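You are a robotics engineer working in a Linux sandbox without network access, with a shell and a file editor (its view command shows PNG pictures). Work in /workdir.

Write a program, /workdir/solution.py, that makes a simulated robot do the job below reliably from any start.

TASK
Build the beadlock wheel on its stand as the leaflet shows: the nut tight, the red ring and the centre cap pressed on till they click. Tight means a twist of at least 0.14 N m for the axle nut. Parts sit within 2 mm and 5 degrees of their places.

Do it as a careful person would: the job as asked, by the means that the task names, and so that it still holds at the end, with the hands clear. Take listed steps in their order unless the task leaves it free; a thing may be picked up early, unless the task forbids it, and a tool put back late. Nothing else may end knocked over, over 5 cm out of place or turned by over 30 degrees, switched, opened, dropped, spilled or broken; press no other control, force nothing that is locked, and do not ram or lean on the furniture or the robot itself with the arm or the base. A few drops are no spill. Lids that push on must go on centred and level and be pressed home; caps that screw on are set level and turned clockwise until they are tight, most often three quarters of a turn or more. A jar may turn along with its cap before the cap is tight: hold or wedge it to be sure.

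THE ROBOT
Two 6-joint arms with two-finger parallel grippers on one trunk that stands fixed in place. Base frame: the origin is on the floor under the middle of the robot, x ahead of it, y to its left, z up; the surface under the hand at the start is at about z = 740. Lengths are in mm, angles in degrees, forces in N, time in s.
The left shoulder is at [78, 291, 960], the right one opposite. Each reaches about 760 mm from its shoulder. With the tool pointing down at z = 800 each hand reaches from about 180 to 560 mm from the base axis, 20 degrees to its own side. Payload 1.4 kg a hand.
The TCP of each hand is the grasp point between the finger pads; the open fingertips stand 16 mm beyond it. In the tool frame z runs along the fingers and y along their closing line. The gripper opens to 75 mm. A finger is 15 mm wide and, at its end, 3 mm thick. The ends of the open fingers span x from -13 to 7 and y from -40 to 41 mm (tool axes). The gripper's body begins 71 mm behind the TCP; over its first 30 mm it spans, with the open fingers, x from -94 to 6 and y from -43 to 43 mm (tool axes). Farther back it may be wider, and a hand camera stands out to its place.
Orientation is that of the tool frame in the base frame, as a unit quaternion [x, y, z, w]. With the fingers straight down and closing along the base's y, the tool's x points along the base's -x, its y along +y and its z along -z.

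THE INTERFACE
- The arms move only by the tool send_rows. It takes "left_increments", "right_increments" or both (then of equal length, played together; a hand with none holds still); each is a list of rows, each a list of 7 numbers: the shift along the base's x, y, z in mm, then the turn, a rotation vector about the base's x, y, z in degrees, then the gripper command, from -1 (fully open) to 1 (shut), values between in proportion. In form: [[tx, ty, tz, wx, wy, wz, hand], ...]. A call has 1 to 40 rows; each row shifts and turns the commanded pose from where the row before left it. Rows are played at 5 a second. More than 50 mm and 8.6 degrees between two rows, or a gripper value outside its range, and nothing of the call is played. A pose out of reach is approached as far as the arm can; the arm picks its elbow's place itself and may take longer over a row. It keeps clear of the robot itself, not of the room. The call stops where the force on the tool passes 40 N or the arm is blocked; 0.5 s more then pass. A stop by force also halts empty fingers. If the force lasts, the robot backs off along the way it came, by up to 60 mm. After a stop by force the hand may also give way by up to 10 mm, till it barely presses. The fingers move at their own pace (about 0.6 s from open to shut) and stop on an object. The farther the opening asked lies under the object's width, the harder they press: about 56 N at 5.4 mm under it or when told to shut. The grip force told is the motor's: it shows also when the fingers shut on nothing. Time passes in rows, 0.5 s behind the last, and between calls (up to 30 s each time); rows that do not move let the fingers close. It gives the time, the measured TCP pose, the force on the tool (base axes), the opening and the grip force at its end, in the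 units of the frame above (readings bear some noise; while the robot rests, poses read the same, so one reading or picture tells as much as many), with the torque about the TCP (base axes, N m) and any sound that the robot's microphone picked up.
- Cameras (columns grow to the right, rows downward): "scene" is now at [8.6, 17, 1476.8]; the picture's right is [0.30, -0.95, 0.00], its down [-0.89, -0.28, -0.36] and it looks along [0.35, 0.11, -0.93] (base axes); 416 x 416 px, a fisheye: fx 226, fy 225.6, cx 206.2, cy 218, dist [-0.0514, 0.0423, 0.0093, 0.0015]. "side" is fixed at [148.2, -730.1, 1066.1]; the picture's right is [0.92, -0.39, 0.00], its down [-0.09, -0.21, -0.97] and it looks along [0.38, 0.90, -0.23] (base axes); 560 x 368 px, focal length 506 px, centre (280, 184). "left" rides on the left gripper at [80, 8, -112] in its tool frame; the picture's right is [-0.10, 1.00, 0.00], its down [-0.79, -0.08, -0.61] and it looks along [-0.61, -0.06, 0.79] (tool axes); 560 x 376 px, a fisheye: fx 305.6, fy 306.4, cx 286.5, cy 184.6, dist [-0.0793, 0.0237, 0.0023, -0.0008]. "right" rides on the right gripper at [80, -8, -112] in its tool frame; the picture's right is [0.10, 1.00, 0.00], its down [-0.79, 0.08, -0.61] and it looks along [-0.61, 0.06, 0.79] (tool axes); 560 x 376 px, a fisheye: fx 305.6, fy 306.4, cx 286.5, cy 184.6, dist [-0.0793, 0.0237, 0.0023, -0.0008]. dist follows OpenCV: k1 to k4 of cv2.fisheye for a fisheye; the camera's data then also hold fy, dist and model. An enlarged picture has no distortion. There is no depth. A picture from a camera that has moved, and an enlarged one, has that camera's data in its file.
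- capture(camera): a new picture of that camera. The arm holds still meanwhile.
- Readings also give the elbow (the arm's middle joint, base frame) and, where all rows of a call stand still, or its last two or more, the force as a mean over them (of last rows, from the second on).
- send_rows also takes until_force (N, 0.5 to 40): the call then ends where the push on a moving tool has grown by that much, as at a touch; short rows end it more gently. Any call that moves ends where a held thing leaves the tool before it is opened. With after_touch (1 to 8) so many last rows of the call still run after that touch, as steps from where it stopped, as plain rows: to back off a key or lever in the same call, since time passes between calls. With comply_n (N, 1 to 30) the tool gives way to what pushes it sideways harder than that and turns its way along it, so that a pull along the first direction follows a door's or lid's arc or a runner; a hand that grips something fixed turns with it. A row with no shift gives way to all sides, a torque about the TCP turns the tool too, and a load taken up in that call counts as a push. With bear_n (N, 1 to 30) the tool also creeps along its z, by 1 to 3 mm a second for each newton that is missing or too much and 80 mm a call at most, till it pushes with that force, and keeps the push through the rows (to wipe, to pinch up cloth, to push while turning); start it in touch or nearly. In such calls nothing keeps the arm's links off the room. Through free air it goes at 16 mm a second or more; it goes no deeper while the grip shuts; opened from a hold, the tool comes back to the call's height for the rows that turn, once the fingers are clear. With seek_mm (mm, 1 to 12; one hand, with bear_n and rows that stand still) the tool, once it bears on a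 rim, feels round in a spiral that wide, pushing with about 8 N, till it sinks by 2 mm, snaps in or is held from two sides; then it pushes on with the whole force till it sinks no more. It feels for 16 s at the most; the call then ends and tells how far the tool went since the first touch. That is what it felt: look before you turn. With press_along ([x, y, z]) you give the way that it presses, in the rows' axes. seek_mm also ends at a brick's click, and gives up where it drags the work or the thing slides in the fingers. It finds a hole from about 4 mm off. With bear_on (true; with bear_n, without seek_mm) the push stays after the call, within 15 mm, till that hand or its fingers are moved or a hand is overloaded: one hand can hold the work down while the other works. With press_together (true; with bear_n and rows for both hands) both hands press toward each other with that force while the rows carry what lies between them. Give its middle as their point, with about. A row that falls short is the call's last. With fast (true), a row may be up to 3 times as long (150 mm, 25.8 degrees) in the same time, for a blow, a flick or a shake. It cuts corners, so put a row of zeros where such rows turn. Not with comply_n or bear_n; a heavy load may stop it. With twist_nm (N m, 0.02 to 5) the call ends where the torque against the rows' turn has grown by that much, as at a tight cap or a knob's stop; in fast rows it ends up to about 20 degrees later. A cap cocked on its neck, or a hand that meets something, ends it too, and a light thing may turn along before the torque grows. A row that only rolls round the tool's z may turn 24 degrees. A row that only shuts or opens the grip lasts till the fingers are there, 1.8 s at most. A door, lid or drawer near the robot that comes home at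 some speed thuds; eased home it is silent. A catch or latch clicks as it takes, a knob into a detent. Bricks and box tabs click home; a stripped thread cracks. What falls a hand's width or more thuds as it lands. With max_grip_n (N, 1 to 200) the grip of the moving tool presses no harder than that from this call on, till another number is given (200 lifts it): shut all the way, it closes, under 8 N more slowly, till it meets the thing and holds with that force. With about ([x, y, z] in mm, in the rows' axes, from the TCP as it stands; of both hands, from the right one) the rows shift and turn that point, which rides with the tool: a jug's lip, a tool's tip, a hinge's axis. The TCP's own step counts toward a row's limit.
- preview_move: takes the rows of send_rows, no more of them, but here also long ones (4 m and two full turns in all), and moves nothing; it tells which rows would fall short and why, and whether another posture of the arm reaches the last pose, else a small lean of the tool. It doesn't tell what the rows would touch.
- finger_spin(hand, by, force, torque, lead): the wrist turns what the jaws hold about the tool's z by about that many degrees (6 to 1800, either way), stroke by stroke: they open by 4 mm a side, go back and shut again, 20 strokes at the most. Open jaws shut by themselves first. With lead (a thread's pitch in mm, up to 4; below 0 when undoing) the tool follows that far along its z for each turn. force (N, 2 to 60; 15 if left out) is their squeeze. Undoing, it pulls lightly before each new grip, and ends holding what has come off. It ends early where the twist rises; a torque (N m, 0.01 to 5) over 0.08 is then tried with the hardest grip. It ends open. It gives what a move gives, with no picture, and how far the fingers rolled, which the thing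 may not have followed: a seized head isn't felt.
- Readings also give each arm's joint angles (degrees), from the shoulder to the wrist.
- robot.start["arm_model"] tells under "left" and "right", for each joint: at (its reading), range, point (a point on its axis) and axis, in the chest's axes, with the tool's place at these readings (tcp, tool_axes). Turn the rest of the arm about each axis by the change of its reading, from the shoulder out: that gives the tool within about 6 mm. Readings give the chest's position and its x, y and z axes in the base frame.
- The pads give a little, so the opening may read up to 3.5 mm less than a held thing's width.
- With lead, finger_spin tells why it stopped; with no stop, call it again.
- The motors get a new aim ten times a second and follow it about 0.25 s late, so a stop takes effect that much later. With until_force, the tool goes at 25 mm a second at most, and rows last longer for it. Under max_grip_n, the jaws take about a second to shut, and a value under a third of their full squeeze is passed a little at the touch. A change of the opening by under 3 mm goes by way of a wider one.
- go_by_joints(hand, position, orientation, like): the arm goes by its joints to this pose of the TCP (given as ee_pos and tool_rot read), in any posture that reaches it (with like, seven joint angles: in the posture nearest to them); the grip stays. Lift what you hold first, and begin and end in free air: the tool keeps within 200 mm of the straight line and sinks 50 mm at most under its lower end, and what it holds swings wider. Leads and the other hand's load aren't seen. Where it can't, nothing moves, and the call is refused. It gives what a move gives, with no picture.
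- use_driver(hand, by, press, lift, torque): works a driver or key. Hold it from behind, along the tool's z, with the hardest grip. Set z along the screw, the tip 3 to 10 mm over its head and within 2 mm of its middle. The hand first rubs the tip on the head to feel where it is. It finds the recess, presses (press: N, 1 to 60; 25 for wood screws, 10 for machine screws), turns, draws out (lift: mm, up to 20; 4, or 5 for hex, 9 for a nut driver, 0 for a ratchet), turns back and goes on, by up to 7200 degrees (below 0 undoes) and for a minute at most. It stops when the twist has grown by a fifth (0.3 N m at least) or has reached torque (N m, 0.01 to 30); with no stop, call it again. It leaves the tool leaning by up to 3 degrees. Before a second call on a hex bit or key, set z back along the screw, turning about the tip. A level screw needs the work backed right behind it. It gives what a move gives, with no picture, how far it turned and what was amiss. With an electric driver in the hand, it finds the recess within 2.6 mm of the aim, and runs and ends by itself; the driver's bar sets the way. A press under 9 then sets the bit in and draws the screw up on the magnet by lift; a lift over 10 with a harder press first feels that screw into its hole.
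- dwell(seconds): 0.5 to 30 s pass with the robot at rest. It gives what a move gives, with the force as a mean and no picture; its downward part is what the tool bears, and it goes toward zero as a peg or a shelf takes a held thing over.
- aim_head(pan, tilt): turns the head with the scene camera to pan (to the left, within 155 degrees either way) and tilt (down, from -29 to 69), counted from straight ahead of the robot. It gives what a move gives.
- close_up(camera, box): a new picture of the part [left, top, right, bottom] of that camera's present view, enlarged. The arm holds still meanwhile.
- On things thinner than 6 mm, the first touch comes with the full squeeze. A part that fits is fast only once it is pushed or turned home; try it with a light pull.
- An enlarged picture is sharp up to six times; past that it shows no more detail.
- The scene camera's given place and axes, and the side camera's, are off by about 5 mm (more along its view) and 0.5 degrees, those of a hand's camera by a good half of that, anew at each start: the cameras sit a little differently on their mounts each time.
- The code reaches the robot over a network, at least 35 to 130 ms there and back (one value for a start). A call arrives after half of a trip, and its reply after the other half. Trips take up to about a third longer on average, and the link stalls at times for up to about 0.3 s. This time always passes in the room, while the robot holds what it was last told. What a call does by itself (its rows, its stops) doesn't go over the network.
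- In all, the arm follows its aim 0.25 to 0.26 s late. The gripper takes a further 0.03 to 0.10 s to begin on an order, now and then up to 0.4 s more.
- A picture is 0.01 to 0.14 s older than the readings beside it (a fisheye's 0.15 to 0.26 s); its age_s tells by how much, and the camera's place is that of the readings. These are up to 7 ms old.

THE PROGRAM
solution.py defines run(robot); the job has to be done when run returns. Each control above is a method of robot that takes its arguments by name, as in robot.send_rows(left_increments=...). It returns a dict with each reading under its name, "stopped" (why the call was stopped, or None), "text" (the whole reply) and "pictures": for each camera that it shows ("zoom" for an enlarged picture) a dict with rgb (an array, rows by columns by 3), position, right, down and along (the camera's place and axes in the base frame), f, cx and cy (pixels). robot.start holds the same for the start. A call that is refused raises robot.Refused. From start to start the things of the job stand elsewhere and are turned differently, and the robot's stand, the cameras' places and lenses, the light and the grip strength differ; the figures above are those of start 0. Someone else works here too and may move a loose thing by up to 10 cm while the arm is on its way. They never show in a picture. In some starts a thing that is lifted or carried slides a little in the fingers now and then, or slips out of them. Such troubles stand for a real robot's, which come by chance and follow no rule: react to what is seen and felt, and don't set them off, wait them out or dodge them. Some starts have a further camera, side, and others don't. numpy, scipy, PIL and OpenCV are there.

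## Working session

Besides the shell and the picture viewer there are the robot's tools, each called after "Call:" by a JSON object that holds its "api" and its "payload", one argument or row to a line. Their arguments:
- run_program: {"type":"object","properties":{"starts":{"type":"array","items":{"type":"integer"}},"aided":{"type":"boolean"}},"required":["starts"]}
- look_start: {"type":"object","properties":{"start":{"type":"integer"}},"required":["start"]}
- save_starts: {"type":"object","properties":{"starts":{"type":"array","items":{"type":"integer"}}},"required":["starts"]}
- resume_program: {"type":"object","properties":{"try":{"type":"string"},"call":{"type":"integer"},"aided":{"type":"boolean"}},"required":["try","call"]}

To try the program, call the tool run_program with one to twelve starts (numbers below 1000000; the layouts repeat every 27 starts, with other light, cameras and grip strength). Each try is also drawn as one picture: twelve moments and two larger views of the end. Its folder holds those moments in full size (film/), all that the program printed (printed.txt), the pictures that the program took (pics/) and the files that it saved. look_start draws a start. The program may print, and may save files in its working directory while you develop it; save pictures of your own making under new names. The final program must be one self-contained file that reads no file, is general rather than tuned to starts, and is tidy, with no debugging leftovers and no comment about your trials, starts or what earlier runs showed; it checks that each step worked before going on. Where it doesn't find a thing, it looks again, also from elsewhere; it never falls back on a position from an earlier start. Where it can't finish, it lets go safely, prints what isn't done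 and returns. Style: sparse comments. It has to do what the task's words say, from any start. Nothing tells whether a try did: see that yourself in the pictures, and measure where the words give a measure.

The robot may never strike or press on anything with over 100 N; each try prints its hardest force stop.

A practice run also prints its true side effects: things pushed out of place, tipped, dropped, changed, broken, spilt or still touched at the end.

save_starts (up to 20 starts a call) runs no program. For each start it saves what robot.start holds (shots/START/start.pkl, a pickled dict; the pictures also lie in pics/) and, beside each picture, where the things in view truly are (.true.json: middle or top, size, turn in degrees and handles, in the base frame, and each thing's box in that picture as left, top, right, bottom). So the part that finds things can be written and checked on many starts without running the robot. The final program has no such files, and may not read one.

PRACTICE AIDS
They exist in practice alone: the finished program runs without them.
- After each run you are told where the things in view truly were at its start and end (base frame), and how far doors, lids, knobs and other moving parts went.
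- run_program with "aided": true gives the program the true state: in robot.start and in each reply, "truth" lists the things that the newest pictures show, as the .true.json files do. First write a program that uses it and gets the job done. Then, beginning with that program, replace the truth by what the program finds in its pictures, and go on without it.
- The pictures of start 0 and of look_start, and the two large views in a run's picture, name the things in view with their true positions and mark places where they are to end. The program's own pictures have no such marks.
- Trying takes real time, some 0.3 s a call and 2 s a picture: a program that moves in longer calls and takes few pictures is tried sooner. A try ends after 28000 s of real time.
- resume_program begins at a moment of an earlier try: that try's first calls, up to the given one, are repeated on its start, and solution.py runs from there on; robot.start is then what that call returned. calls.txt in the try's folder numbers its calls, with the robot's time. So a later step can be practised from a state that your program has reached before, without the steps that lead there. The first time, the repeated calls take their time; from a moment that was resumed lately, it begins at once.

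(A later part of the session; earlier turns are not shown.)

```bash
cd /workdir; cat arm.py; cat plan.py
```

```text
class Trouble(Exception):
    pass


class Slipped(Trouble):
    pass


class StandLost(Trouble):
    pass


class Calibration:
    """Where the tool truly is at given joint readings: a Kalman filter on joint offsets, sag and a local rest."""

    DOUBT = np.r_[[2.0] * 6, 0, 0.6, 0.6, 2, 1.5, 0.8, 7, 7, 6, 0.5, 0.5, 0.5, [0.8] * 3, [0.35] * 3, [1.0] * 3, [0.2] * 3]

    def __init__(self, kin):
        self.kin, self.x, self.P = kin, np.zeros(30), np.diag(self.DOUBT ** 2)
        self.last = None

    def nearness(self, tool):
        return 0.0 if self.last is None else np.exp(-np.linalg.norm(self.last.to(tool) * [1, 1, 1, 3, 3, 3]) / 250)

    def weights(self, q):
        tool, pts, axes = self.kin.forward(q)
        return tool, (np.cross((pts[3] + tool.p) / 2 - pts, -UP) * axes).sum(1) / 300, pts, axes

    def tool(self, q):
        told, load, _, _ = self.weights(q)
        tool = self.kin.forward(q + self.x[:6] + self.x[6:12] * load)[0]
        tool = tool.turned(self.x[15:18], np.array([400, 0, TABLE])).shifted(self.x[12:15])
        return (tool @ Pose(self.x[18:21], turn(self.x[21:24]))).plus(self.x[24:] * self.nearness(told))

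    def joints(self, goal, q, rounds=6):
        aim = goal
        for _ in range(rounds):
            q = self.kin.inverse(aim.plus(self.tool(q).to(self.kin.forward(q)[0])) if aim is goal else aim, q)
            if q is None:
                return None
            miss = self.tool(q).to(goal)
            if np.abs(miss).max() < 0.04:
                break
            aim = self.kin.forward(q)[0].plus(miss)
        return q

    def slopes(self, q, point):
        tool, load, pts, axes = self.weights(q)

        def spin(ways, centres):
            return np.c_[np.radians(np.cross(ways, point - centres)), ways].T

        def slide(ways):
            return np.c_[ways, np.zeros((3, 3))].T

        eye, joints = np.eye(3), spin(axes, pts)
        return np.hstack([joints, joints * load, slide(eye), spin(eye, np.array([400, 0, TABLE])),
                          slide(tool.R.T), spin(tool.R.T, tool.p), slide(eye), spin(eye, tool.p)])

    def come_to(self, q):
        told = self.kin.forward(q)[0]
        keep = np.r_[np.ones(24), np.full(6, 0.7 * self.nearness(told))]
        self.x, self.last = self.x * keep, told
        self.P = self.P * np.outer(keep, keep) + np.diag((1 - keep ** 2) * self.DOUBT ** 2)

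    def spread(self, q, point):
        J = self.slopes(q, point)
        return J @ self.P @ J.T

    def learn(self, q, mount, seen, noise, gate=45):
        J = self.slopes(q, seen.p)
        S = J @ self.P @ J.T + noise
        gain, before = self.P @ J.T @ np.linalg.inv(S), self.x
        miss = (self.tool(q) @ mount).to(seen)
        if miss @ np.linalg.solve(S, miss) > gate:
            return False
        for _ in range(3):
            self.x = before + gain @ ((self.tool(q) @ mount).to(seen) + J @ (self.x - before))
        self.P = self.P - gain @ J @ self.P
        return True


class Arm:
    """One arm, steered in joint space so that the lag that friction leaves in each joint can be made up for."""

    LAG = np.array([[-0.25, -1.55, -0.8, -0.7, -0.45, -0.45], [0.25, 1.2, 0.55, 0.55, 0.45, 0.45]])
    RUN_UP = np.array([0.45, 0.8, 0.9, 0.9, 0.9, 1.0])
    STIFFNESS = np.array([80, 80, 80, 40, 10, 10])

    def __init__(self, robot, side):
        start = robot.start
        self.robot, self.side, self.sign = robot, side, 1 if side == "left" else -1
        self.kin = Kinematics(start["arm_model"][side], np.array(start["chest position"], float))
        self.cal = Calibration(self.kin)
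        self.grip, self.holding, self.taken, self.span, self.heard = -1.0, [], None, 0.0, ""
        self.read(start)
        self.sent, self.aim = self.told, self.q.copy()
        self.lag, self.rising = self.LAG.copy(), np.ones(6, bool)
        self.lens = Cam(start["pictures"][side])
        self.nominal = self.mount = self.told.inv() @ self.lens.pose

    def read(self, reply):
        s = self.side
        self.reply, self.gap = reply, reply[s + "_finger_gap"]
        self.heard += str(reply.get("heard", ""))
        self.force, self.torque = np.array(reply[s + "_contact_force"]), np.array(reply[s + "_torque"])
        self.told = Pose(reply[s + "_ee_pos"], Rot.from_quat(reply[s + "_tool_rot"]).as_matrix())
        q = np.array(reply[s + "_joint angles"], float)[[0, 1, 3, 4, 5, 6]]
        tool, pts, axes = self.kin.forward(q)
        weight = np.repeat([1 / 0.12, 1 / 0.08], 3)
        J = np.c_[np.radians(np.cross(axes, tool.p - pts)), axes].T * weight[:, None]
        self.q = q + np.linalg.solve(J.T @ J + np.eye(6) / 0.05 ** 2, J.T @ (tool.to(self.told) * weight))

    @property
    def tool(self):
        return self.cal.tool(self.q)

    def bearing(self, point):
        return np.degrees(np.arctan2(point[1] - self.kin.pts[0, 1], point[0] - self.kin.pts[0, 0]))

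    def joints(self, goal, q=None):
        q = self.cal.joints(goal, self.q if q is None else q)
        if q is None:
            raise Trouble("a pose is out of the %s arm's reach" % self.side)
        return q

    def send(self, aims, hold=1, **options):
        """Plays joint aims as rows, which count in tenths. Gives why they ended early, if they did."""
        rows, pose, why = [], self.sent, None
        for aim in aims:
            goal = self.kin.forward(aim)[0]
            way = pose.to(goal)
            rows_long = max(np.linalg.norm(way[:3]) / 48, np.linalg.norm(way[3:]) / 8.3) / (3 if options.get("fast") else 1)
            for left in range(max(int(np.ceil(rows_long)), 1), 0, -1):
                step = np.round(pose.to(goal) / left, 1)
                rows.append([*step.tolist(), self.grip])
                pose = pose.plus(step)
        rows += [[0.0] * 6 + [self.grip]] * hold
        for i in range(0, len(rows), 40):
            self.read(self.robot.send_rows(**{self.side + "_increments": rows[i:i + 40]}, **options))
            why = self.reply["stopped"] or next((k for k in self.reply if "reach" in k), None)
            if why:
                note("STOPPED", why)
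                self.take_stock()
                break
        else:
            self.sent, self.aim = pose, aims[-1] if len(aims) else self.aim
        if self.holding and ("left the tool" in str(why) or self.gap < self.span - 6):
            raise Slipped("a part slipped out of the %s hand" % self.side)
        return why

    def take_stock(self):
        """After rows that ended early, makes the commanded pose the measured one."""
        self.sent, self.aim = self.told, self.q.copy()
        try:
            self.read(self.robot.go_by_joints(hand=self.side, position=self.told.p.tolist(), like=self.reply[self.side + "_joint angles"],
                                              orientation=self.reply[self.side + "_tool_rot"]))
        except self.robot.Refused as e:
            note("REFUSED", e)

    def leads(self, path):
        """Aims that carry each joint along a path against its friction."""
        aims, mark, lag = [], self.q, self.LAG.mean(0)
        for q in path:
            moves = np.abs(q - mark) > 0.12
            lag = np.where(moves, np.where(q > mark, self.LAG[1], self.LAG[0]), lag)
            mark = np.where(moves, q, mark)
            aims.append(q + lag)
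        return aims

    def give(self, force, torque=(0, 0, 0)):
        """How far the aims must lie off the joints for the tool to bear with a force and a torque."""
        tool, pts, axes = self.kin.forward(self.q)
        return np.degrees((np.cross(axes, tool.p - pts) @ force / 1000 + axes @ torque) / self.STIFFNESS)

    def line(self, goal, step=20.0, start=None, q=None):
        """Joint angles along the straight way to a pose, slowing toward its end."""
        start, path = start or self.tool, []
        way = start.to(goal)
        n = int(np.ceil(1.3 * max(np.linalg.norm(way[:3]) / step, np.linalg.norm(way[3:]) / 6, 0.5)))
        for t in np.arange(1, n + 1) / n:
            q = self.joints(start.plus(way * (t + 0.3 * np.sin(np.pi * t) * t)), q)
            path.append(q)
        return path

    def move(self, goal, step=20.0, hold=1):
        return self.send(self.leads(self.line(goal, step)), hold)

    def rise(self, by, step=20.0, hold=1):
        return self.move(self.tool.shifted(UP * by), step, hold)

    def fall(self, goal, top, bottom):
        """Joint angles from one height over a pose to another, with no joint turning back before the pose."""
        path, way = [], 2 * self.rising - 1
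        for z in [*np.linspace(top, bottom, max(int(np.ceil((top - bottom) / 4)), 2) + 1), min(bottom, 5), 0]:
            path.append(self.joints(goal.shifted(UP * z), path[-1] if path else None))
        return (np.minimum.accumulate((path * way)[::-1])[::-1] * way)[:-2]

    def hover(self, goal, height):
        """Comes down to a height over a pose with each joint running as it will to the end, and learns their lag."""
        q = self.joints(goal)
        last = q - self.joints(goal.shifted(UP * 6), q)
        self.rising = np.where(np.abs(last) > 0.04, last > 0, self.rising)
        way, which = 2 * self.rising - 1, (self.rising.astype(int), np.arange(6))
        path = self.fall(goal, height + 14, height)
        path[:2] -= np.outer([1, 0.5], way * np.maximum(self.RUN_UP - way * (path[2] - path[0]), 0))
        why = self.send(self.leads(self.line(self.cal.tool(path[0]), 12)) + list(path[1:] + self.lag[which]), 2)
        if not why:
            note("    lag", self.aim - self.q - self.lag[which], way)
            self.lag[which] += 0.6 * (np.clip(self.aim - self.q, self.LAG[which] - 1, self.LAG[which] + 1) - self.lag[which])
        return why

    def sink(self, goal, press=0.0):
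        """Goes on down from hovering."""
        aims = list(self.fall(goal, self.tool.p[2] - goal.p[2], 0)[1:] + self.lag[self.rising.astype(int), np.arange(6)])
        return self.send(aims + [aims[-1] + self.give(-UP * press)] * (press > 0), 2)

    def wiggle(self, size=1.0, roll=0.0):
        """Keeps bearing down while the wrist circles, so that a part finds its way in."""
        middle = np.r_[self.aim[:3], self.aim[3:] - self.lag[self.rising.astype(int), np.arange(6)][3:]]
        swings = [[0, 0, 0, (0.65 + 0.5 * s) * np.cos(a), (0.45 + 1.2 * s) * np.sin(a), roll * np.sin(a * 1.5)]
                  for a, s in zip(np.arange(12) * np.pi / 3, np.linspace(0.4, 1, 12) * size)]
        return self.send([*(middle + swings), middle, self.aim], 2)

    def swing(self, q_end, hold=1):
        """Goes by the joints, never lower than the straight way."""
        a, b = self.kin.forward(self.q)[0], self.kin.forward(q_end)[0]
        n = int(np.ceil(1.3 * max(np.linalg.norm(b.p - a.p) / 35, np.abs(q_end - self.q).max() / 6, 1)))
        path = []
        for t in np.arange(1, n + 1) / n:
            t += 0.3 * np.sin(np.pi * t) * t
            q = self.q + t * (q_end - self.q)
            pose = self.kin.forward(q)[0]
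            sag = a.p[2] + t * (b.p[2] - a.p[2]) - pose.p[2]
            raised = self.kin.inverse(pose.shifted(UP * sag), q) if sag > 1 else q
            path.append(q if raised is None else raised)
        return self.send(self.leads(path), hold)

    def press(self, force, rows=3):
        """Bears straight down from where the tool stands."""
        end = self.q + self.LAG.mean(0) + self.give(-UP * force) + np.sign(self.give(-UP)) * np.ptp(self.LAG, axis=0) * [0, 0.5, 0.3, 0, 0, 0]
        return self.send([self.aim + (end - self.aim) * t for t in np.arange(1, rows + 1) / rows], 2)

    def relax(self):
        return self.send([self.q + self.LAG.mean(0)])

    def open_to(self, gap, hold=2, **options):
        self.grip = float(np.clip(1 - gap / 37.6, -1, 1))
        self.send([], hold, **options)


TRAVEL = TABLE + 135
SHOULDER_PLATE = np.array([164.0, 435, 868])


class Pinch:
    """A grip across a part: its width there, the opening before it, the heights of the fingertips and of the contact."""

    def __init__(self, width, opening, low, bite, feel=False):
        self.width, self.opening, self.low, self.bite, self.feel = width, opening, low, bite, feel
        self.leans, self.mounting = {0: 0.8, 10: 0.5, 20: 1.5, 30: 4, 40: 6, 45: 8, 50: 9, 52: 10, -20: 5, -30: 7}, (0, 10, 20, 30)

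    def tool(self, foot, heading, lean):
        edge = [(x, 0, z) for z, x, _, _ in FINGER[:5]] + [(x, 0, z) for z, _, x, _ in FINGER[4::-1]]
        pad = np.array(edge) @ tool_axes(0, lean).T
        level = pad[:, 2].min() + self.bite - self.low
        cuts = [a[0] + (b - a)[0] * (level - a[2]) / (b - a)[2] for a, b in zip(pad, np.roll(pad, 1, 0)) if (a[2] < level) != (b[2] < level)]
        middle = min(np.mean(cuts), min(cuts) + 9)
        return Pose(foot, turn([0, 0, heading])) @ Pose([-middle, 0, self.bite - level], tool_axes(0, lean))

    def gap(self, lean):
        return self.width


class WallPinch:
    """A slanting grip on the tyre's wall: one finger on the bore's edge, the other off the table under the shoulder."""

    opening, low, feel = 58, 0, True
    leans = mounting = {45: 0, -45: 0, 40: 1, -40: 1}

    def gap(self, lean):
        return 43

    def tool(self, foot, heading, lean):
        c, s = np.cos(np.radians(lean)), abs(np.sin(np.radians(lean)))
        r, z = np.array([55.5, 2.5 * s]) + self.opening / 2 * np.array([-c, s]) + 15.5 * np.array([s, c])
        return Pose(foot, turn([0, 0, heading])) @ Pose([-3.5, -np.sign(lean) * r, z], turn([lean, 0, 0]) @ tool_axes(0, 0))


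def hand_points(gap):
    """Points on the fingers, and on the gripper's body, wrist, camera and line of sight, in the tool's frame."""
    fingers = [(x, s * (gap / 2 + y), z) for z, x0, x1, t in FINGER for x in np.linspace(x0, x1, 4) for y in (0, t) for s in (-1, 1)]
    body = [(x, y * wide, z) for x in np.linspace(-94, 10, 6) for y in np.linspace(-1, 1, 5) for wide, z in ((44, -71), (66, -101))]
    wrist = [(-45 + 42 * np.cos(a), 42 * np.sin(a), z) for a in np.arange(8) * np.pi / 4 for z in (-130, -170, -210)]
    lens = [(80, 0, -112) + turn([0, -38, 0]) @ c for c in itertools.product((-15, 0, 15), (-23, 0, 23), (-28, 4))]
    boom = [(x, 0, -100 - x / 3) for x in (25, 45, 65)]
    sight = [(80 * t, 0, -112 * t) for t in (0.7, 0.8, 0.9)]
    return np.array(fingers, float), np.array(body + wrist + lens + boom + sight, float)


def off_plate(pts):
    return np.max(np.c_[pts[:, 0], np.abs(pts[:, 1]), pts[:, 2]] - SHOULDER_PLATE, axis=1)


class Room:
    """What the hands must keep off."""

    def __init__(self):
        self.layout, self.stand, self.places, self.built = None, None, {}, []

    def stacked(self):
        return [(AXLE, self.stand)] + [(shape, self.stand @ at) for shape, at in self.built]

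    def may_hold(self, shape, point):
        """Whether a part could stand at a point: between the table's edge and the leaflet, and off the other things."""
        taken = [(self.stand.p, 55)] + [(pose.p, other.radius) for other, pose in self.places.items() if other is not shape]
        return -212 < self.layout.local(point)[0] < 180 and all(
            np.linalg.norm((point - p)[:2]) > r + min(shape.radius, 25) - 6 for p, r in taken)

    def distance(self, pts, without=()):
        z, found = pts[:, 2], [off_plate(pts)]
        on_stand = np.abs(self.stand.local(pts))
        found.append(np.max(on_stand - [55, 62, 12], axis=1))
        for shape, pose in [*self.places.items(), *self.stacked()]:
            if shape not in without and not (AXLE in without and pose.p[2] > TABLE + 5):
                found.append(np.maximum(np.hypot(*(pts - pose.p).T[:2]) - shape.radius, z - pose.p[2] - shape.height))
        return np.min(found, axis=0)

    def free_spots(self, shape, arm):
        """Places on the mat where a part can be put down, handiest first."""
        spots = self.layout.at([(x, y, 0) for x in range(-150, 51, 25) for y in range(-175, 176, 25)])
        room = self.distance(spots + 5 * UP, (shape,)) - shape.radius
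        cost = np.abs(np.linalg.norm((spots - arm.kin.pts[0])[:, :2], axis=1) - 420) - 3 * np.minimum(room, 50)
        return [spots[i] for i in np.argsort(cost) if room[i] > 22 and spots[i, 0] > 275]

    def clearance(self, tool, gap, without=()):
        fingers, body = (tool.at(pts) for pts in hand_points(gap))
        off_leaflet = (145 - self.layout.local(body) @ [0.8, 0, -0.6]).min()
        return min(self.distance(fingers, without).min() + 3, self.distance(body).min() - 4, body[:, 2].min() - TABLE - 4, off_leaflet)


def posture(arm, tool):
    """Joint angles for a pose, and a cost that grows as they near their limits."""
    out = tool.p[:2] - arm.kin.pts[0, :2]
    if np.linalg.norm(out) > 740:
        return None, np.inf
    bearing = np.degrees(np.arctan2(out[1], out[0]))
    seed = arm.kin.q0 + [0, 10, 0, 0, 0, 0]
    here = arm.kin.forward(seed)[0].p[:2] - arm.kin.pts[0, :2]
    seed[0] += (bearing - np.degrees(np.arctan2(here[1], here[0]))) * arm.kin.axes[0, 2]
    seed[5] = 0
    q = arm.cal.joints(tool, seed, 2)
    if q is None:
        return None, np.inf
    margin = np.minimum(q - arm.kin.lim[:, 0], arm.kin.lim[:, 1] - q)
    return (q, np.exp(([0, 0, 24, 0, 0, 0] - margin) / [10, 10, 18, 6, 10, 14]).sum() * 6) if margin.min() > 3 else (None, np.inf)


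def aloft(tool):
    return tool.shifted(UP * max(TRAVEL - tool.p[2], 0))


def pose_cost(arm, room, tool, gap, without):
    """How awkward it is to come down on a pose from the travelling height."""
    q, cost = posture(arm, tool)
    if q is None:
        return np.inf
    told = arm.kin.forward(q)[0].at(np.vstack(hand_points(gap)))
    free = min(off_plate(told).min() - 6, *(room.clearance(pose, gap, without) for pose in (tool, aloft(tool))))
    return np.inf if free < 2 else max(cost, posture(arm, aloft(tool))[1]) + 15 * np.exp(-free / 5)


def sixths(angle):
    return (angle + 30) % 60 - 30


def best_landing(arm, room, held, gap, foot, yaw=None):
    """The cost and the yaw of the best way to set a held part upright on a spot; `yaw` is asked up to sixths of a turn."""
    ahead = (Pose([0, 0, 0], tool_axes(arm.bearing(foot), 0)) @ held).yaw
    yaws = ahead + np.arange(-120, 121, 20) if yaw is None else ahead + sixths(yaw - ahead) + np.arange(-120, 121, 60)
    best = (np.inf, None)
    for y in sorted(yaws, key=lambda y: abs(y - ahead)):
        if abs(y - ahead) / 60 < best[0]:
            tool = Pose(foot, turn([0, 0, y])) @ held.inv()
            best = min(best, (abs(y - ahead) / 60 + pose_cost(arm, room, tool, gap, (AXLE,)), y), key=lambda b: b[0])
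    return best


def grips(arms, shape, leans, place):
    """The ways to take a part, cheapest first by their lean and twist: cost, arm, heading and lean."""
    ways = []
    for arm, (lean, cost) in itertools.product(arms, leans.items()):
        bearing = arm.bearing(place.p)
        twists = np.arange(-120, 121, 15) if cost < 6 else np.arange(-60, 61, 5)
        if shape is HUB:
            twists = sixths(place.yaw - bearing) + np.arange(-120, 121, 60)
        ways += [(cost + abs(twist) / 60, arm, bearing + twist, lean) for twist in twists]
    return sorted(ways, key=lambda way: way[0])


def best_grip(arms, room, shape, grip, leans, place, onward, failed=()):
    """The best way to take a part; onward(arm, held) is the cost of what follows."""
    best, later = (np.inf, None, None, None), {}
    for cost, arm, heading, lean in grips(arms, shape, {lean: grip.leans[lean] for lean in leans}, place):
        if cost >= best[0]:
            break
        cost += 3 * sum(way[0] is arm and abs(way[1] - heading) < 25 and way[2] == lean for way in failed)
        tool = grip.tool(place.p, heading, lean)
        alike = arm, lean, round(sixths(place.yaw - heading)) * shape.sixfold
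        if cost + later.get(alike, 0) < best[0]:
            cost += pose_cost(arm, room, tool, grip.opening, (shape, AXLE) if place.p[2] > TABLE + 5 else (shape,))
            if cost < best[0] and alike not in later:
                later[alike] = onward(arm, tool.inv() @ place)
            best = min(best, (cost + later.get(alike, 0), arm, heading, lean), key=lambda b: b[0])
    return best
```

```bash
cd /workdir; cat bench.py; cat dev.py; cat parts.py; cat sight.py; tail -n +100 v/1.txt
```

```text
class Eyes:
    """Finds things with the hand cameras, which are placed in the room by the mat's grid."""

    def __init__(self, robot, room):
        self.robot, self.room = robot, room
        self.mat, self.anchored = None, []

    def survey(self, pan):
        """Finds the stand and as many parts as it can with the head camera."""
        room, pics = self.room, []
        self.robot.aim_head(pan=pan, tilt=58)
        head = Cam(self.robot.capture(camera="scene")["pictures"]["scene"])
        for x, y in itertools.product((300, 600), (-290, -40, 210, 480)):
            u, v = (int(c) for c in np.clip(head.pixels([x, y, TABLE]), 50, len(head.rgb) - 50))
            pics.append(Picture(self.robot.close_up(camera="scene", box=[u - 50, v - 50, u + 50, v + 50])["pictures"]["zoom"]))
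        heading = grid_heading(pics)
        stand, score = search(pics, STAND, np.array([450, 80, TABLE]), 480, yaws=(heading, heading + 90))
        note("survey", heading, stand and stand.p, stand and stand.yaw, score)
        if score < 0.3:
            return False
        room.layout = room.stand = self.mat = stand @ Pose([0, 0, 0], turn([0, 0, 180 * (stand.R[0, 0] < 0)]))
        for shape in (RING, NUT, TYRE, BACK, FRONT, BRASS, CAP, HUB):
            pose, score = search(pics, shape, stand.p, 330, room)
            note("   ", pose and pose.p, score)
            if score > (0.3 if shape is HUB else 0.38):
                room.places[shape] = pose
        return True

    def snap(self, arm, point, size):
        """An enlarged hand picture, about `size` mm wide at a point."""
        cam = arm.lens.placed(arm.tool @ arm.mount)
        h, w = cam.rgb.shape[:2]
        half = int(np.clip(size / 2 * cam.f[0] / np.linalg.norm(point - cam.p), 47, h / 2 - 1))
        u, v = (int(c) for c in np.clip(cam.pixels(point), half, [w - half, h - half]))
        pic = Picture(self.robot.close_up(camera=arm.side, box=[u - half, v - half, u + half, v + half])["pictures"]["zoom"])
        pic.mount = arm.mount @ (arm.told @ arm.nominal).inv() @ pic.pose
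        pic.mark_fingers(pic.mount, arm.gap)
        dump(pic, arm, self)
        return pic.placed(arm.tool @ pic.mount)

    def fit_fingers(self, arm):
        """Finds how the camera sits on the hand by the outline of the open fingers."""
        pic = self.snap(arm, arm.tool.p, 150)
        pic, pic.hand = pic.placed(pic.mount), None
        lines = [(FINGER_OUTLINE + [0, arm.gap / 2, 0]) * [1, side, 1] for side in (-1, 1)]
        fingers = Shape([(0, 0), (1, 0), (1, 1)], [], marks=np.vstack([segment(a, b, 0.5) for c in lines for a, b in zip(c, c[1:])]))
        _, uv, normal = pic.visible(fingers, Pose([0, 0, 0]))
        px = pic.f[0] / 150
        fits = [refine(pic, fingers, Pose(pic.R @ np.r_[shift / px, 0]), [4, 4, 4, 0.2, 0.2, 0.2], widths=COARSE_TO_FINE)
                for shift, _ in pic.slides(uv, normal, 9 * px)]
        pose, score = max(fits, key=lambda fit: fit[1])
        note("fingers", pose.p, score)
        if score > 0.55:
            arm.mount = arm.mount.shifted(-pose.p)
        return score > 0.55

    def covered(self, pic, arm):
        """The pixels where known things hide the mat."""
        room, mask = self.room, pic.hand[2].copy()
        hulls = [room.stand.at(list(itertools.product((-59, 59), (-66, 66), (0, 13))))]
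        bodies = [*room.places.items(), *room.stacked(), *[(shape, arm.tool @ pose) for shape, pose in arm.holding]]
        hulls += [pose.at(np.vstack([circle(shape.radius + 3, z, gap=20)[:, :3] for z in (0, shape.height)])) for shape, pose in bodies]
        for pts in hulls:
            if ((pts - pic.p) @ pic.R[:, 2]).min() > 10:
                cv2.fillConvexPoly(mask, cv2.convexHull(pic.pixels(pts).round().astype(np.int32)), 1)
        return mask > 0

    def wide_views(self, arm):
        """Wide hand pictures: the middle of the view, then its sides, first the one toward the stand."""
        cam = arm.lens.placed(arm.tool @ arm.mount)
        middle, *sides = cam.p + 200 * cam.rays([(286, 130), (170, 130), (400, 130)])
        yield self.snap(arm, middle, 400)
        for point in sorted(sides, key=lambda point: np.linalg.norm(point - self.room.stand.p)):
            yield self.snap(arm, point, 150)

    def by_grid(self, pic, arm):
        found = grid_pose(pic, self.mat, self.covered(pic, arm))
        if found is None or np.trace(found[1][:3, :3]) > 2.0 ** 2:
            return None
        return found[0], found[1] + np.diag([0.1, 0.1, 0.1, 0.03, 0.03, 0.03]) ** 2

    def anchor(self, arm):
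        """Ties an arm to the mat's squares by the stand."""
        room = self.room
        arm.cal.come_to(arm.q)
        for wide in self.wide_views(arm):
            found = self.by_grid(wide, arm)
            if not found:
                continue
            seen, noise = found
            close = self.snap(arm, room.stand.at([0, 0, 25]), 230)
            close = close.placed(seen @ wide.pose.inv() @ close.pose)
            stand, score = find_upright(close, STAND, room.stand, 45, count=5)
            note("anchor", wide.pose.to(seen), stand.p - room.stand.p, stand.yaw, score)
            if score < 0.35:
                continue
            shift = (room.stand.p - stand.p) * [1, 1, 0]
            if self.anchored:
                shift = self.mat.R @ (np.round(shift @ self.mat.R / PITCH) * PITCH)
            else:
                self.mat = self.mat.shifted(shift)
            if arm.cal.learn(arm.q, wide.mount, seen.shifted(shift), noise):
                room.stand = stand.shifted(shift)
                self.anchored.append(arm)
                return True
        return False

    def learn_from(self, pic, arm):
        found = self.by_grid(pic, arm)
        if not found:
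            return False
        seen, noise = found
        weight = np.linalg.inv(arm.cal.spread(arm.q, seen.p) + noise)
        options = [seen.shifted(self.mat.R @ [i * PITCH, j * PITCH, 0]) for i in (-1, 0, 1) for j in (-1, 0, 1)]
        seen = min(options, key=lambda pose: pic.pose.to(pose) @ weight @ pic.pose.to(pose))
        note("   fix", pic.pose.to(seen), round(pic.pose.to(seen) @ weight @ pic.pose.to(seen)), np.sqrt(np.diag(noise)[:3]))
        return arm.cal.learn(arm.q, pic.mount, seen, noise)

    def fix(self, arm):
        """Finds where the hand truly is."""
        arm.cal.come_to(arm.q)
        for pic in self.wide_views(arm):
            self.learn_from(pic, arm)
            if arm.cal.spread(arm.q, arm.tool.p)[2, 2] < 0.4 ** 2:
                return
        note("WEAK FIX", arm.cal.spread(arm.q, arm.tool.p)[2, 2] ** .5)

    def locate(self, arm, shape, pose, reach):
        """The pose of an upright part on the table near where it is thought to be, or None."""
        pic = self.snap(arm, pose.at([0, 0, shape.height / 2]), 2 * (shape.radius + reach) + 16)
        others = [(other, at) for other, at in self.room.places.items() if other is not shape] + self.room.stacked()
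        pose, score = find_upright(pic, shape, pose, reach, others)
        note("   locate", pose.p, pose.yaw, score, has_colour(pic, shape, pose))
        show("locate", pic, [(shape, pose)], others)
        return pose if score > 0.3 else None

    def sees(self, arm, point):
        cam = arm.lens.placed(arm.tool @ arm.mount)
        u, v = cam.pixels(point)
        return 70 < u < 490 and 15 < v < 200 and np.linalg.norm(point - cam.p) < 1.9 * (cam.p[2] - TABLE)

    def look_round(self, arm, shape, point):
        """Searches the table round a point for a part."""
        pic = self.snap(arm, point, 190 + 2 * shape.radius)
        pose, score = search([pic], shape, point, 105, self.room)
        note("look round", point, None if pose is None else pose.p, score)
        return self.locate(arm, shape, pose, 8) if score > 0.3 else None

    def in_grip(self, arm, shape, pose):
        """Measures how a part that still stands on its ground lies between the shut fingers."""
        self.fix(arm)
        pic = self.snap(arm, pose.at([0, 0, shape.height / 2]), 2 * min(shape.radius, 40) + 50)
        across = arm.tool.R[:, 1]
        if shape is not TYRE:
            pose = pose.shifted(across * (across @ (arm.tool.p - pose.at([0, 0, shape.height / 2]))))
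        seen, score = fit_near(pic, shape, [pose], pose, [2, 2, 0.02, 1, 1, 5] if shape is not TYRE else [3, 3, 2, 5, 5, 0], (), 4)
        note("   grip", pose.to(seen), score)
        show("grip", pic, [(shape, seen)])
        arm.taken = arm.tool.inv() @ (seen if score > 0.3 else pose)
        arm.holding = [(shape, arm.taken)]

    def in_hand(self, pic, arm, others=(), settled=True):
        """Brings the pose of the held part in the tool's frame up to date. Gives the fit's score."""
        (shape, held), tool = arm.holding[0], pic.pose @ pic.mount.inv()
        pose, pinch = tool @ held, tool.at([0, 0, 9])
        best = fit_near(pic, shape, [pose], pose, [0.6, 0.4, 0.5, 0.8, 1.2, 1], others, 2, tool.R)
        if shape is TYRE:
            turns = [(a, b, 0) for a in range(-40, 41, 8) for b in (-8, 0, 8)] if not settled else [(4, 0, 0), (-4, 0, 0)]
        else:
            turns = [(0, b, 0) for b in ((-20, -10, 10, 20) if not settled else (-7, 7))]
        guesses = [pose] + [pose.turned(tool.R @ a, pinch) for a in turns]
        loose = fit_near(pic, shape, guesses, None, [4, 3, 4, 6, 6, 6] if shape is TYRE else [1, 1, 1, 2, 6, 6], others, 8, tool.R)
        note("   hand", held.to(tool.inv() @ best[0]), best[1], held.to(tool.inv() @ loose[0]), loose[1])
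        pose, score = loose if loose[1] > best[1] + 0.05 else best
        if shape is not TYRE:
            # One picture tells little of depth, so the gripped spot is taken to slide straight down only.
            first = tool @ arm.taken
            spot = [0, 0, np.clip(first.local(pinch)[2], 0, shape.height)]
            ray = pose.at(spot) - pic.p
            pose = pose.shifted(ray * ((first.at(spot) - pose.at(spot))[:2] @ ray[:2]) / (ray[:2] @ ray[:2]))
            note("      since grip", first.to(pose))
        show("held", pic, [(shape, pose)], others)
        if score > 0.25:
            arm.holding = [(shape, tool.inv() @ pose)]
        return score

    def felt_at(self, arm, higher):
        """Moves the held part's pose along the line of sight, where touch shows it to be higher than it seemed."""
        shape, held = arm.holding[0]
        ray = held.p - arm.mount.p
        shift = ray * higher / (arm.tool.R @ ray)[2]
        arm.taken, arm.holding = arm.taken.shifted(shift), [(shape, held.shifted(shift))]
        note("felt", shift)

    def at_stand(self, arm):
        """One look at the stand and at what the hand holds over it: the stand's pose as this arm sees it, or None."""
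        room = self.room
        pic = self.snap(arm, room.stand.at([0, 0, 45]), 175)
        arm.cal.come_to(arm.q)
        sure = self.learn_from(pic, arm)
        pic = pic.placed(arm.tool @ pic.mount)
        if arm.holding:
            self.in_hand(pic, arm, room.stacked())
        others = [(shape, arm.tool @ pose) for shape, pose in arm.holding]
        stack = Group([(STAND, Pose([0, 0, 0])), *room.built])
        stand, score = fit_near(pic, stack, [room.stand], room.stand, [3, 3, 0.2, 0.05, 0.05, 1] if sure else [3, 3, 1, 0.2, 0.2, 1], others, 8)
        if sure:
            still = refine(pic, stack, room.stand, [0.2, 0.2, 0.1, 0.02, 0.02, 0.1], others, widths=COARSE_TO_FINE[2:])
            note("   still", room.stand.to(still[0]), still[1], room.stand.to(stand), score)
            if score < max(still[1] + 0.08, 0.35):
                stand, score = still
            else:
                room.stand = stand
        note("   stand", room.stand.to(stand), score, sure)
        show("stand", pic, [(stack, stand)], others)
        return stand if score > 0.25 else None

    def find_stand(self, arm):
        """Searches for the stand round its last place."""
        room = self.room
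        self.fix(arm)
        pic = self.snap(arm, room.stand.p, 400)
        stack = Group([(STAND, Pose([0, 0, 0])), *room.built])
        stand, score = max((find_upright(pic, stack, room.stand.turned([0, 0, yaw], room.stand.p), 115, room.places.items())
                            for yaw in range(-60, 61, 12)), key=lambda fit: fit[1])
        note("find stand", room.stand.to(stand), score)
        if score > 0.3:
            room.stand = stand

PARTS={v:k for k,v in NAMES.items()}
np.set_printoptions(suppress=True,precision=2,linewidth=200)
def note(*a):
    with open('log.txt','a') as f: print(*[round(float(x),2) if isinstance(x,(float,np.floating)) else x for x in a],file=f)
log=note
def show(name,pic,items,others=(),size=560):
    im=(255*(pic.rgb/255.)**.6).astype(np.uint8)
    for s,p in items:
        for q in pic.visible(s,p,others)[1]: cv2.circle(im,(int(q[0]*16),int(q[1]*16)),10,(0,255,0),-1,cv2.LINE_AA,4)
    show.n=getattr(show,'n',0)+1
    cv2.imwrite('%02d_%s.png'%(show.n,name),im[:,:,::-1])
def cheat(robot,room,eyes):
    s=int(np.argmin(np.linalg.norm(np.array(LEFT)-robot.start['left_ee_pos'],axis=1)))
    for k,(x,y,a) in LAY[s].items():
        if k=='STAND': room.stand=Pose([x,y,TABLE],turn([0,0,a+90]))
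        else: room.places[globals()[k]]=Pose([x,y,TABLE],turn([0,0,a]))
    eyes.mat=Pose(room.stand.p,room.stand.R)

def side(robot,name='side'):
    pass

def dump(pic,arm,eyes):
    import pickle
    def P(p): return None if p is None else (p.p,p.R)
    N={v:k for k,v in PARTS.items()};r=eyes.room
    with open('dump.pkl','ab') as f: pickle.dump(dict(pose=P(arm.tool@pic.mount),mount=P(pic.mount),gap=arm.gap,side=arm.side,q=arm.q,t=arm.reply['time'],mat=P(eyes.mat),stand=P(r.stand),
      places={N[s]:P(p) for s,p in r.places.items()},built=[(N[s],P(p)) for s,p in r.built],holding=[(N[s],P(p)) for s,p in arm.holding],f=pic.f[0],c=pic.c),f)

import time as _time
class timed:
    T={};t0=_time.time();now=0
    def __init__(s,r): s.r=r
    def __getattr__(s,k):
        f=getattr(s.r,k)
        if k in('start','Refused'): return f
        def g(**kw):
            t=_time.time();x=f(**kw);e=timed.T.setdefault(k,[0,0]);e[0]+=1;e[1]+=_time.time()-t;timed.now=x.get('time',timed.now);timed.last=x
            if 'heard' in x: note('HEARD',x['heard'])
            return x
        return g
    @staticmethod
    def report(): return 'sim %.0f real %.0f cpu %.0f'%(timed.now,_time.time()-timed.t0,_time.process_time()),{k:(v[0],round(v[1])) for k,v in timed.T.items()}


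def upright_edges(flats, z0, z1):
    return np.vstack([segment(c, c + [0, 0, z1 - z0]) for c in hex_corners(flats, z0)])


def plate_edges(x, y, z):
    return np.vstack([segment([s * x, 6 - y, z], [s * x, y - 6, z], 3) for s in (-1, 1)]
                     + [segment([6 - x, s * y, z], [x - 6, s * y, z], 3) for s in (-1, 1)])


HUB = Shape([(3.3, 0), (11, 0), (11, 2.5), (7, 2.5), (7, 35.5), (3.3, 35.5)],
            [(11.1, 0.1), (10.8, 2.3), (3.5, 35.5)], [((11, 0), (11, 2.3))],
            np.vstack([hexagon(13.5, 35.3), hexagon(14, 2.7), upright_edges(14, 3, 35)]), sixfold=True, hex_above=2.5)
BACK = Shape([(7.5, 0), (28, 0), (28, 4), (25.6, 4), (25.6, 9), (23.9, 11), (21.9, 11), (21.9, 13.5), (20.4, 15), (7.5, 15)],
             [(28, 0.3), (28, 3.8), (25.6, 9), (23.9, 11), (21.9, 13.5), (20.4, 15)], [((28, 0), (28, 4))],
             np.vstack([hexagon(14.4, 15), six_holes(14, 3.5, 15, 30)]), sixfold=True)
TYRE = Shape([(25.8, 3), (38, 0), (49, 5), (53, 14), (53, 30), (49, 39), (38, 44), (25.8, 41)], [(25.8, 41), (25.8, 3)])
BRASS = Shape([(22.2, 0), (25.35, 0), (25.35, 26), (22.2, 26)],
              [(25.3, 0.7), (25.3, 25.1), (22.2, 25.1), (22.2, 0.7)], [((25.35, 0.7), (25.35, 25))])
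FRONT = Shape([(7.5, 0), (20.4, 0), (21.9, 1.5), (21.9, 12), (25.6, 14), (25.6, 17), (28, 17), (28, 21), (21.7, 21), (21.7, 23.9),
               (20.6, 25), (19.4, 25), (18.3, 18), (7.5, 18)],
              [(21.9, 1.5), (25.6, 14), (28, 17.3), (27.8, 20.4), (21.7, 23.9), (19.4, 25), (18.3, 18)], [((21.9, 1.5), (21.9, 11))],
              np.vstack([hexagon(14.4, 18), six_holes(14, 3.5, 18, 30)]), sixfold=True)
NUT = Shape([(3, 0), (10, 0), (10, 11.2), (9.2, 12), (6, 12), (6, 15.9), (4.9, 17), (3, 17)],
            [(9.8, 0.6), (9.6, 11.6), (6, 15.9), (3.4, 17)], [((9.9, 0.6), (9.9, 11.2)), ((6, 12), (6, 15.9))])
RING = Shape([(22.3, 0), (29, 0), (29, 6.2), (28.2, 7), (23.1, 7), (22.3, 6.2)],
             [(29, 0.8), (29, 6.2), (22.3, 6.2), (22.3, 0.8)], [((29, 0.8), (29, 6.2))])
CAP = Shape([(0, 0), (9.5, 0), (9.5, 8.7), (7.4, 11), (0, 11)], [(9.5, 0.3), (9.5, 8.7), (7.4, 11)], [((9.5, 0.3), (9.5, 8.7))])
AXLE = Shape([(0, 12), (9, 12), (9, 24.5), (3, 25), (3, 71.6), (1.7, 73), (0, 73)],
             [(9, 12.5), (8.8, 24.5), (1.8, 72.8)], [((9, 13), (9, 24.3)), ((3, 25), (3, 71.5))])
STAND = Shape(AXLE.section, AXLE.rings, AXLE.walls, np.vstack([plate_edges(52.95, 59.8, 12), plate_edges(54.4, 61.35, 11.45)]))

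FINGER_OUTLINE = np.array([(8.6, 6.2, -16.4), (8.3, 5.7, -13.3), (5.55, 2.8, 14.5), (5.4, 1.9, 15.8), (5.55, 0, 14.5),
                           (-3.2, 0, 15), (-6.7, 0, 13.3), (-17.7, 0, 0.8)])
FINGER = np.array([(15.5, -6, 5.5, 2.5), (13, -8, 5.6, 3), (1, -17.7, 7, 4.5), (-14, -28, 8.4, 6), (-28, -36, 9.7, 12),
                   (-42, -44, 11.5, 18), (-50, -55, 12, 22), (-71, -94, 12, 22)])  # z, x from, x to, thickness

NAMES = {HUB: "hub", BACK: "back rim half", TYRE: "tyre", BRASS: "brass ring", FRONT: "front rim half",
         NUT: "nut", RING: "red ring", CAP: "cap"}
SKINS = {HUB: [(5.2, 35.5), (2, 26), (2, 15)], BACK: [(9.5, 15), (19, 15)], TYRE: [(33, 43), (44, 42)], BRASS: [(23.8, 26)],
         FRONT: [(25, 21), (9.5, 18)], NUT: [(8, 12), (7, 8)], RING: [(23.8, 7), (27.6, 7)], CAP: [(4, 11)], STAND: [(30, 12), (45, 12)]}


def has_colour(pic, shape, pose):
    own = pic.colour(pose.at(np.vstack([circle(r, z, gap=6)[:, :3] for r, z in SKINS[shape]])))
    ground = pic.colour(pose.at(circle(90 if shape is STAND else max(shape.radius + 12, 32), 0, gap=6)[:, :3]))
    if own is None or ground is None:
        return False
    red, blue, bright = own[0] - own[1], own[2] - own[1], own.mean() - ground.mean()
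    plain = abs(red) < 0.25 and abs(blue) < 0.25
    return {STAND: blue - red > 0.1 and bright < -0.1, NUT: red < -0.35 and blue > 0.3, RING: red > 0.7,
            BRASS: blue < -0.45 and 0 < red < 0.55, HUB: plain and bright > -0.7, FRONT: plain and bright > -0.6
            }.get(shape, plain and bright < -0.3)


def grid_heading(pics):
    """The way that the mat's lines run, up to quarter turns."""
    places, along = [], []
    for pic in pics:
        _, normals, uv = ridge_points(pic)
        places.append(pic.on_plane(uv, TABLE))
        along.append(np.cross(normals @ pic.R.T, UP))
    places, along = np.vstack(places), np.vstack(along)
    along /= np.linalg.norm(along, axis=1, keepdims=True)

    def order(heading):
        return np.prod([abs(np.exp(2j * np.pi / PITCH * places[np.abs(along @ e) < 0.25] @ e).sum())
                        for e in turn([0, 0, heading]).T[:2]])

    return max(np.arange(-50, 40, 0.25), key=order)


def search(pics, shape, centre, reach, room=None, yaws=(0,)):
    """The best match for an upright part within `reach` of `centre`, where the room has space for it: pose and score."""
    peaks = []
    for pic, yaw in itertools.product(pics, yaws):
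        stride = 0.13 * np.linalg.norm(centre - pic.p)
        steps = np.arange(-np.round(reach / stride), np.round(reach / stride) + 1) * stride
        for dx, dy in itertools.product(steps, steps):
            pose = Pose([centre[0] + dx, centre[1] + dy, TABLE], turn([0, 0, yaw]))
            middle = pose.at([0, 0, min(shape.height / 2, 15)])
            depth = (middle - pic.p) @ pic.R[:, 2]
            if np.hypot(dx, dy) > reach + stride / 2 or depth < 60 or not pic.within(pic.pixels(middle), 12):
                continue
            _, uv, normal = pic.visible(shape, pose, marks=shape in (STAND, HUB))
            if len(uv) < 40:
                continue
            for shift, merit in pic.slides(uv, normal, 0.8 * stride * pic.f[0] / depth, 3):
                trial = pose.shifted(pic.on_plane(pic.pixels(middle) + shift, middle[2]) - middle)
                if np.linalg.norm((trial.p - centre)[:2]) < reach and (room is None or room.may_hold(shape, trial.p)):
                    peaks.append((merit, pic, trial))
    peaks = [(merit * (1 + has_colour(pic, shape, trial)), pic, trial)
             for merit, pic, trial in sorted(peaks, key=lambda peak: -peak[0])[:80] if pic.shows(shape, trial)]
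    best, tried = (None, 0.0), []
    for _, pic, trial in sorted(peaks, key=lambda peak: -peak[0]):
        if len(tried) < (8 if shape is HUB else 5) and not any(pic is a and np.linalg.norm(b.to(trial)) < 6 for a, b in tried):
            tried.append((pic, trial))
            pose, score = find_upright(pic, shape, trial, 6, count=2)
            best = max(best, (pose, score - 0.2 * (not has_colour(pic, shape, pose))), key=lambda fit: fit[1])
    return best
Not done: red ring, cap (neither arm can take the red ring).
20 6 nut 61.00 0 rows 1716 calls 285 pics 110 {} 305s
The wheel is built.
21 8 nut 61.00 2 rows 1871 calls 303 pics 139 {} 55s
      MISHAP Slipped('a part slipped out of the right hand')
The wheel is built.
22 8 nut 61.00 2 rows 1868 calls 305 pics 130 {} 61s
      MISHAP Trouble('the hub is nowhere to be seen')
      MISHAP Trouble('the hub is nowhere to be seen')
      MISHAP Trouble('the hub is nowhere to be seen')
      MISHAP Trouble('the hub is nowhere to be seen')
      MISHAP Trouble('the hub is nowhere to be seen')
      MISHAP Trouble('the hub is nowhere to be seen')
      MISHAP Trouble('the hub is nowhere to be seen')
      MISHAP Trouble('the hub is nowhere to be seen')
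Not done: hub, back rim half, tyre, brass ring, front rim half, nut, red ring, cap (the hub is nowhere to be seen).
23 0 nut 67.50 0 rows 660 calls 119 pics 195 {} 14s
      MISHAP Slipped('a part slipped out of the left hand')
Not done: cap (the cap would not go home).
24 8 nut 61.00 2 rows 2278 calls 384 pics 141 {} 70s
      MISHAP Trouble('neither arm can take the brass ring')
      MISHAP Trouble('neither arm can take the brass ring')
      MISHAP Trouble('neither arm can take the brass ring')
      MISHAP Trouble('neither arm can take the brass ring')
      MISHAP Trouble('neither arm can take the brass ring')
      MISHAP Trouble('neither arm can take the brass ring')
      MISHAP Trouble('neither arm can take the brass ring')
      MISHAP Trouble('neither arm can take the brass ring')
Not done: brass ring, front rim half, nut, red ring, cap (neither arm can take the brass ring).
25 3 nut 67.50 0 rows 646 calls 110 pics 58 {} 271s
      MISHAP Slipped('a part slipped out of the right hand')
The wheel is built.
26 8 nut 61.00 2 rows 1947 calls 314 pics 141 {('back rim half', 'tyre'): 2} 72s
```

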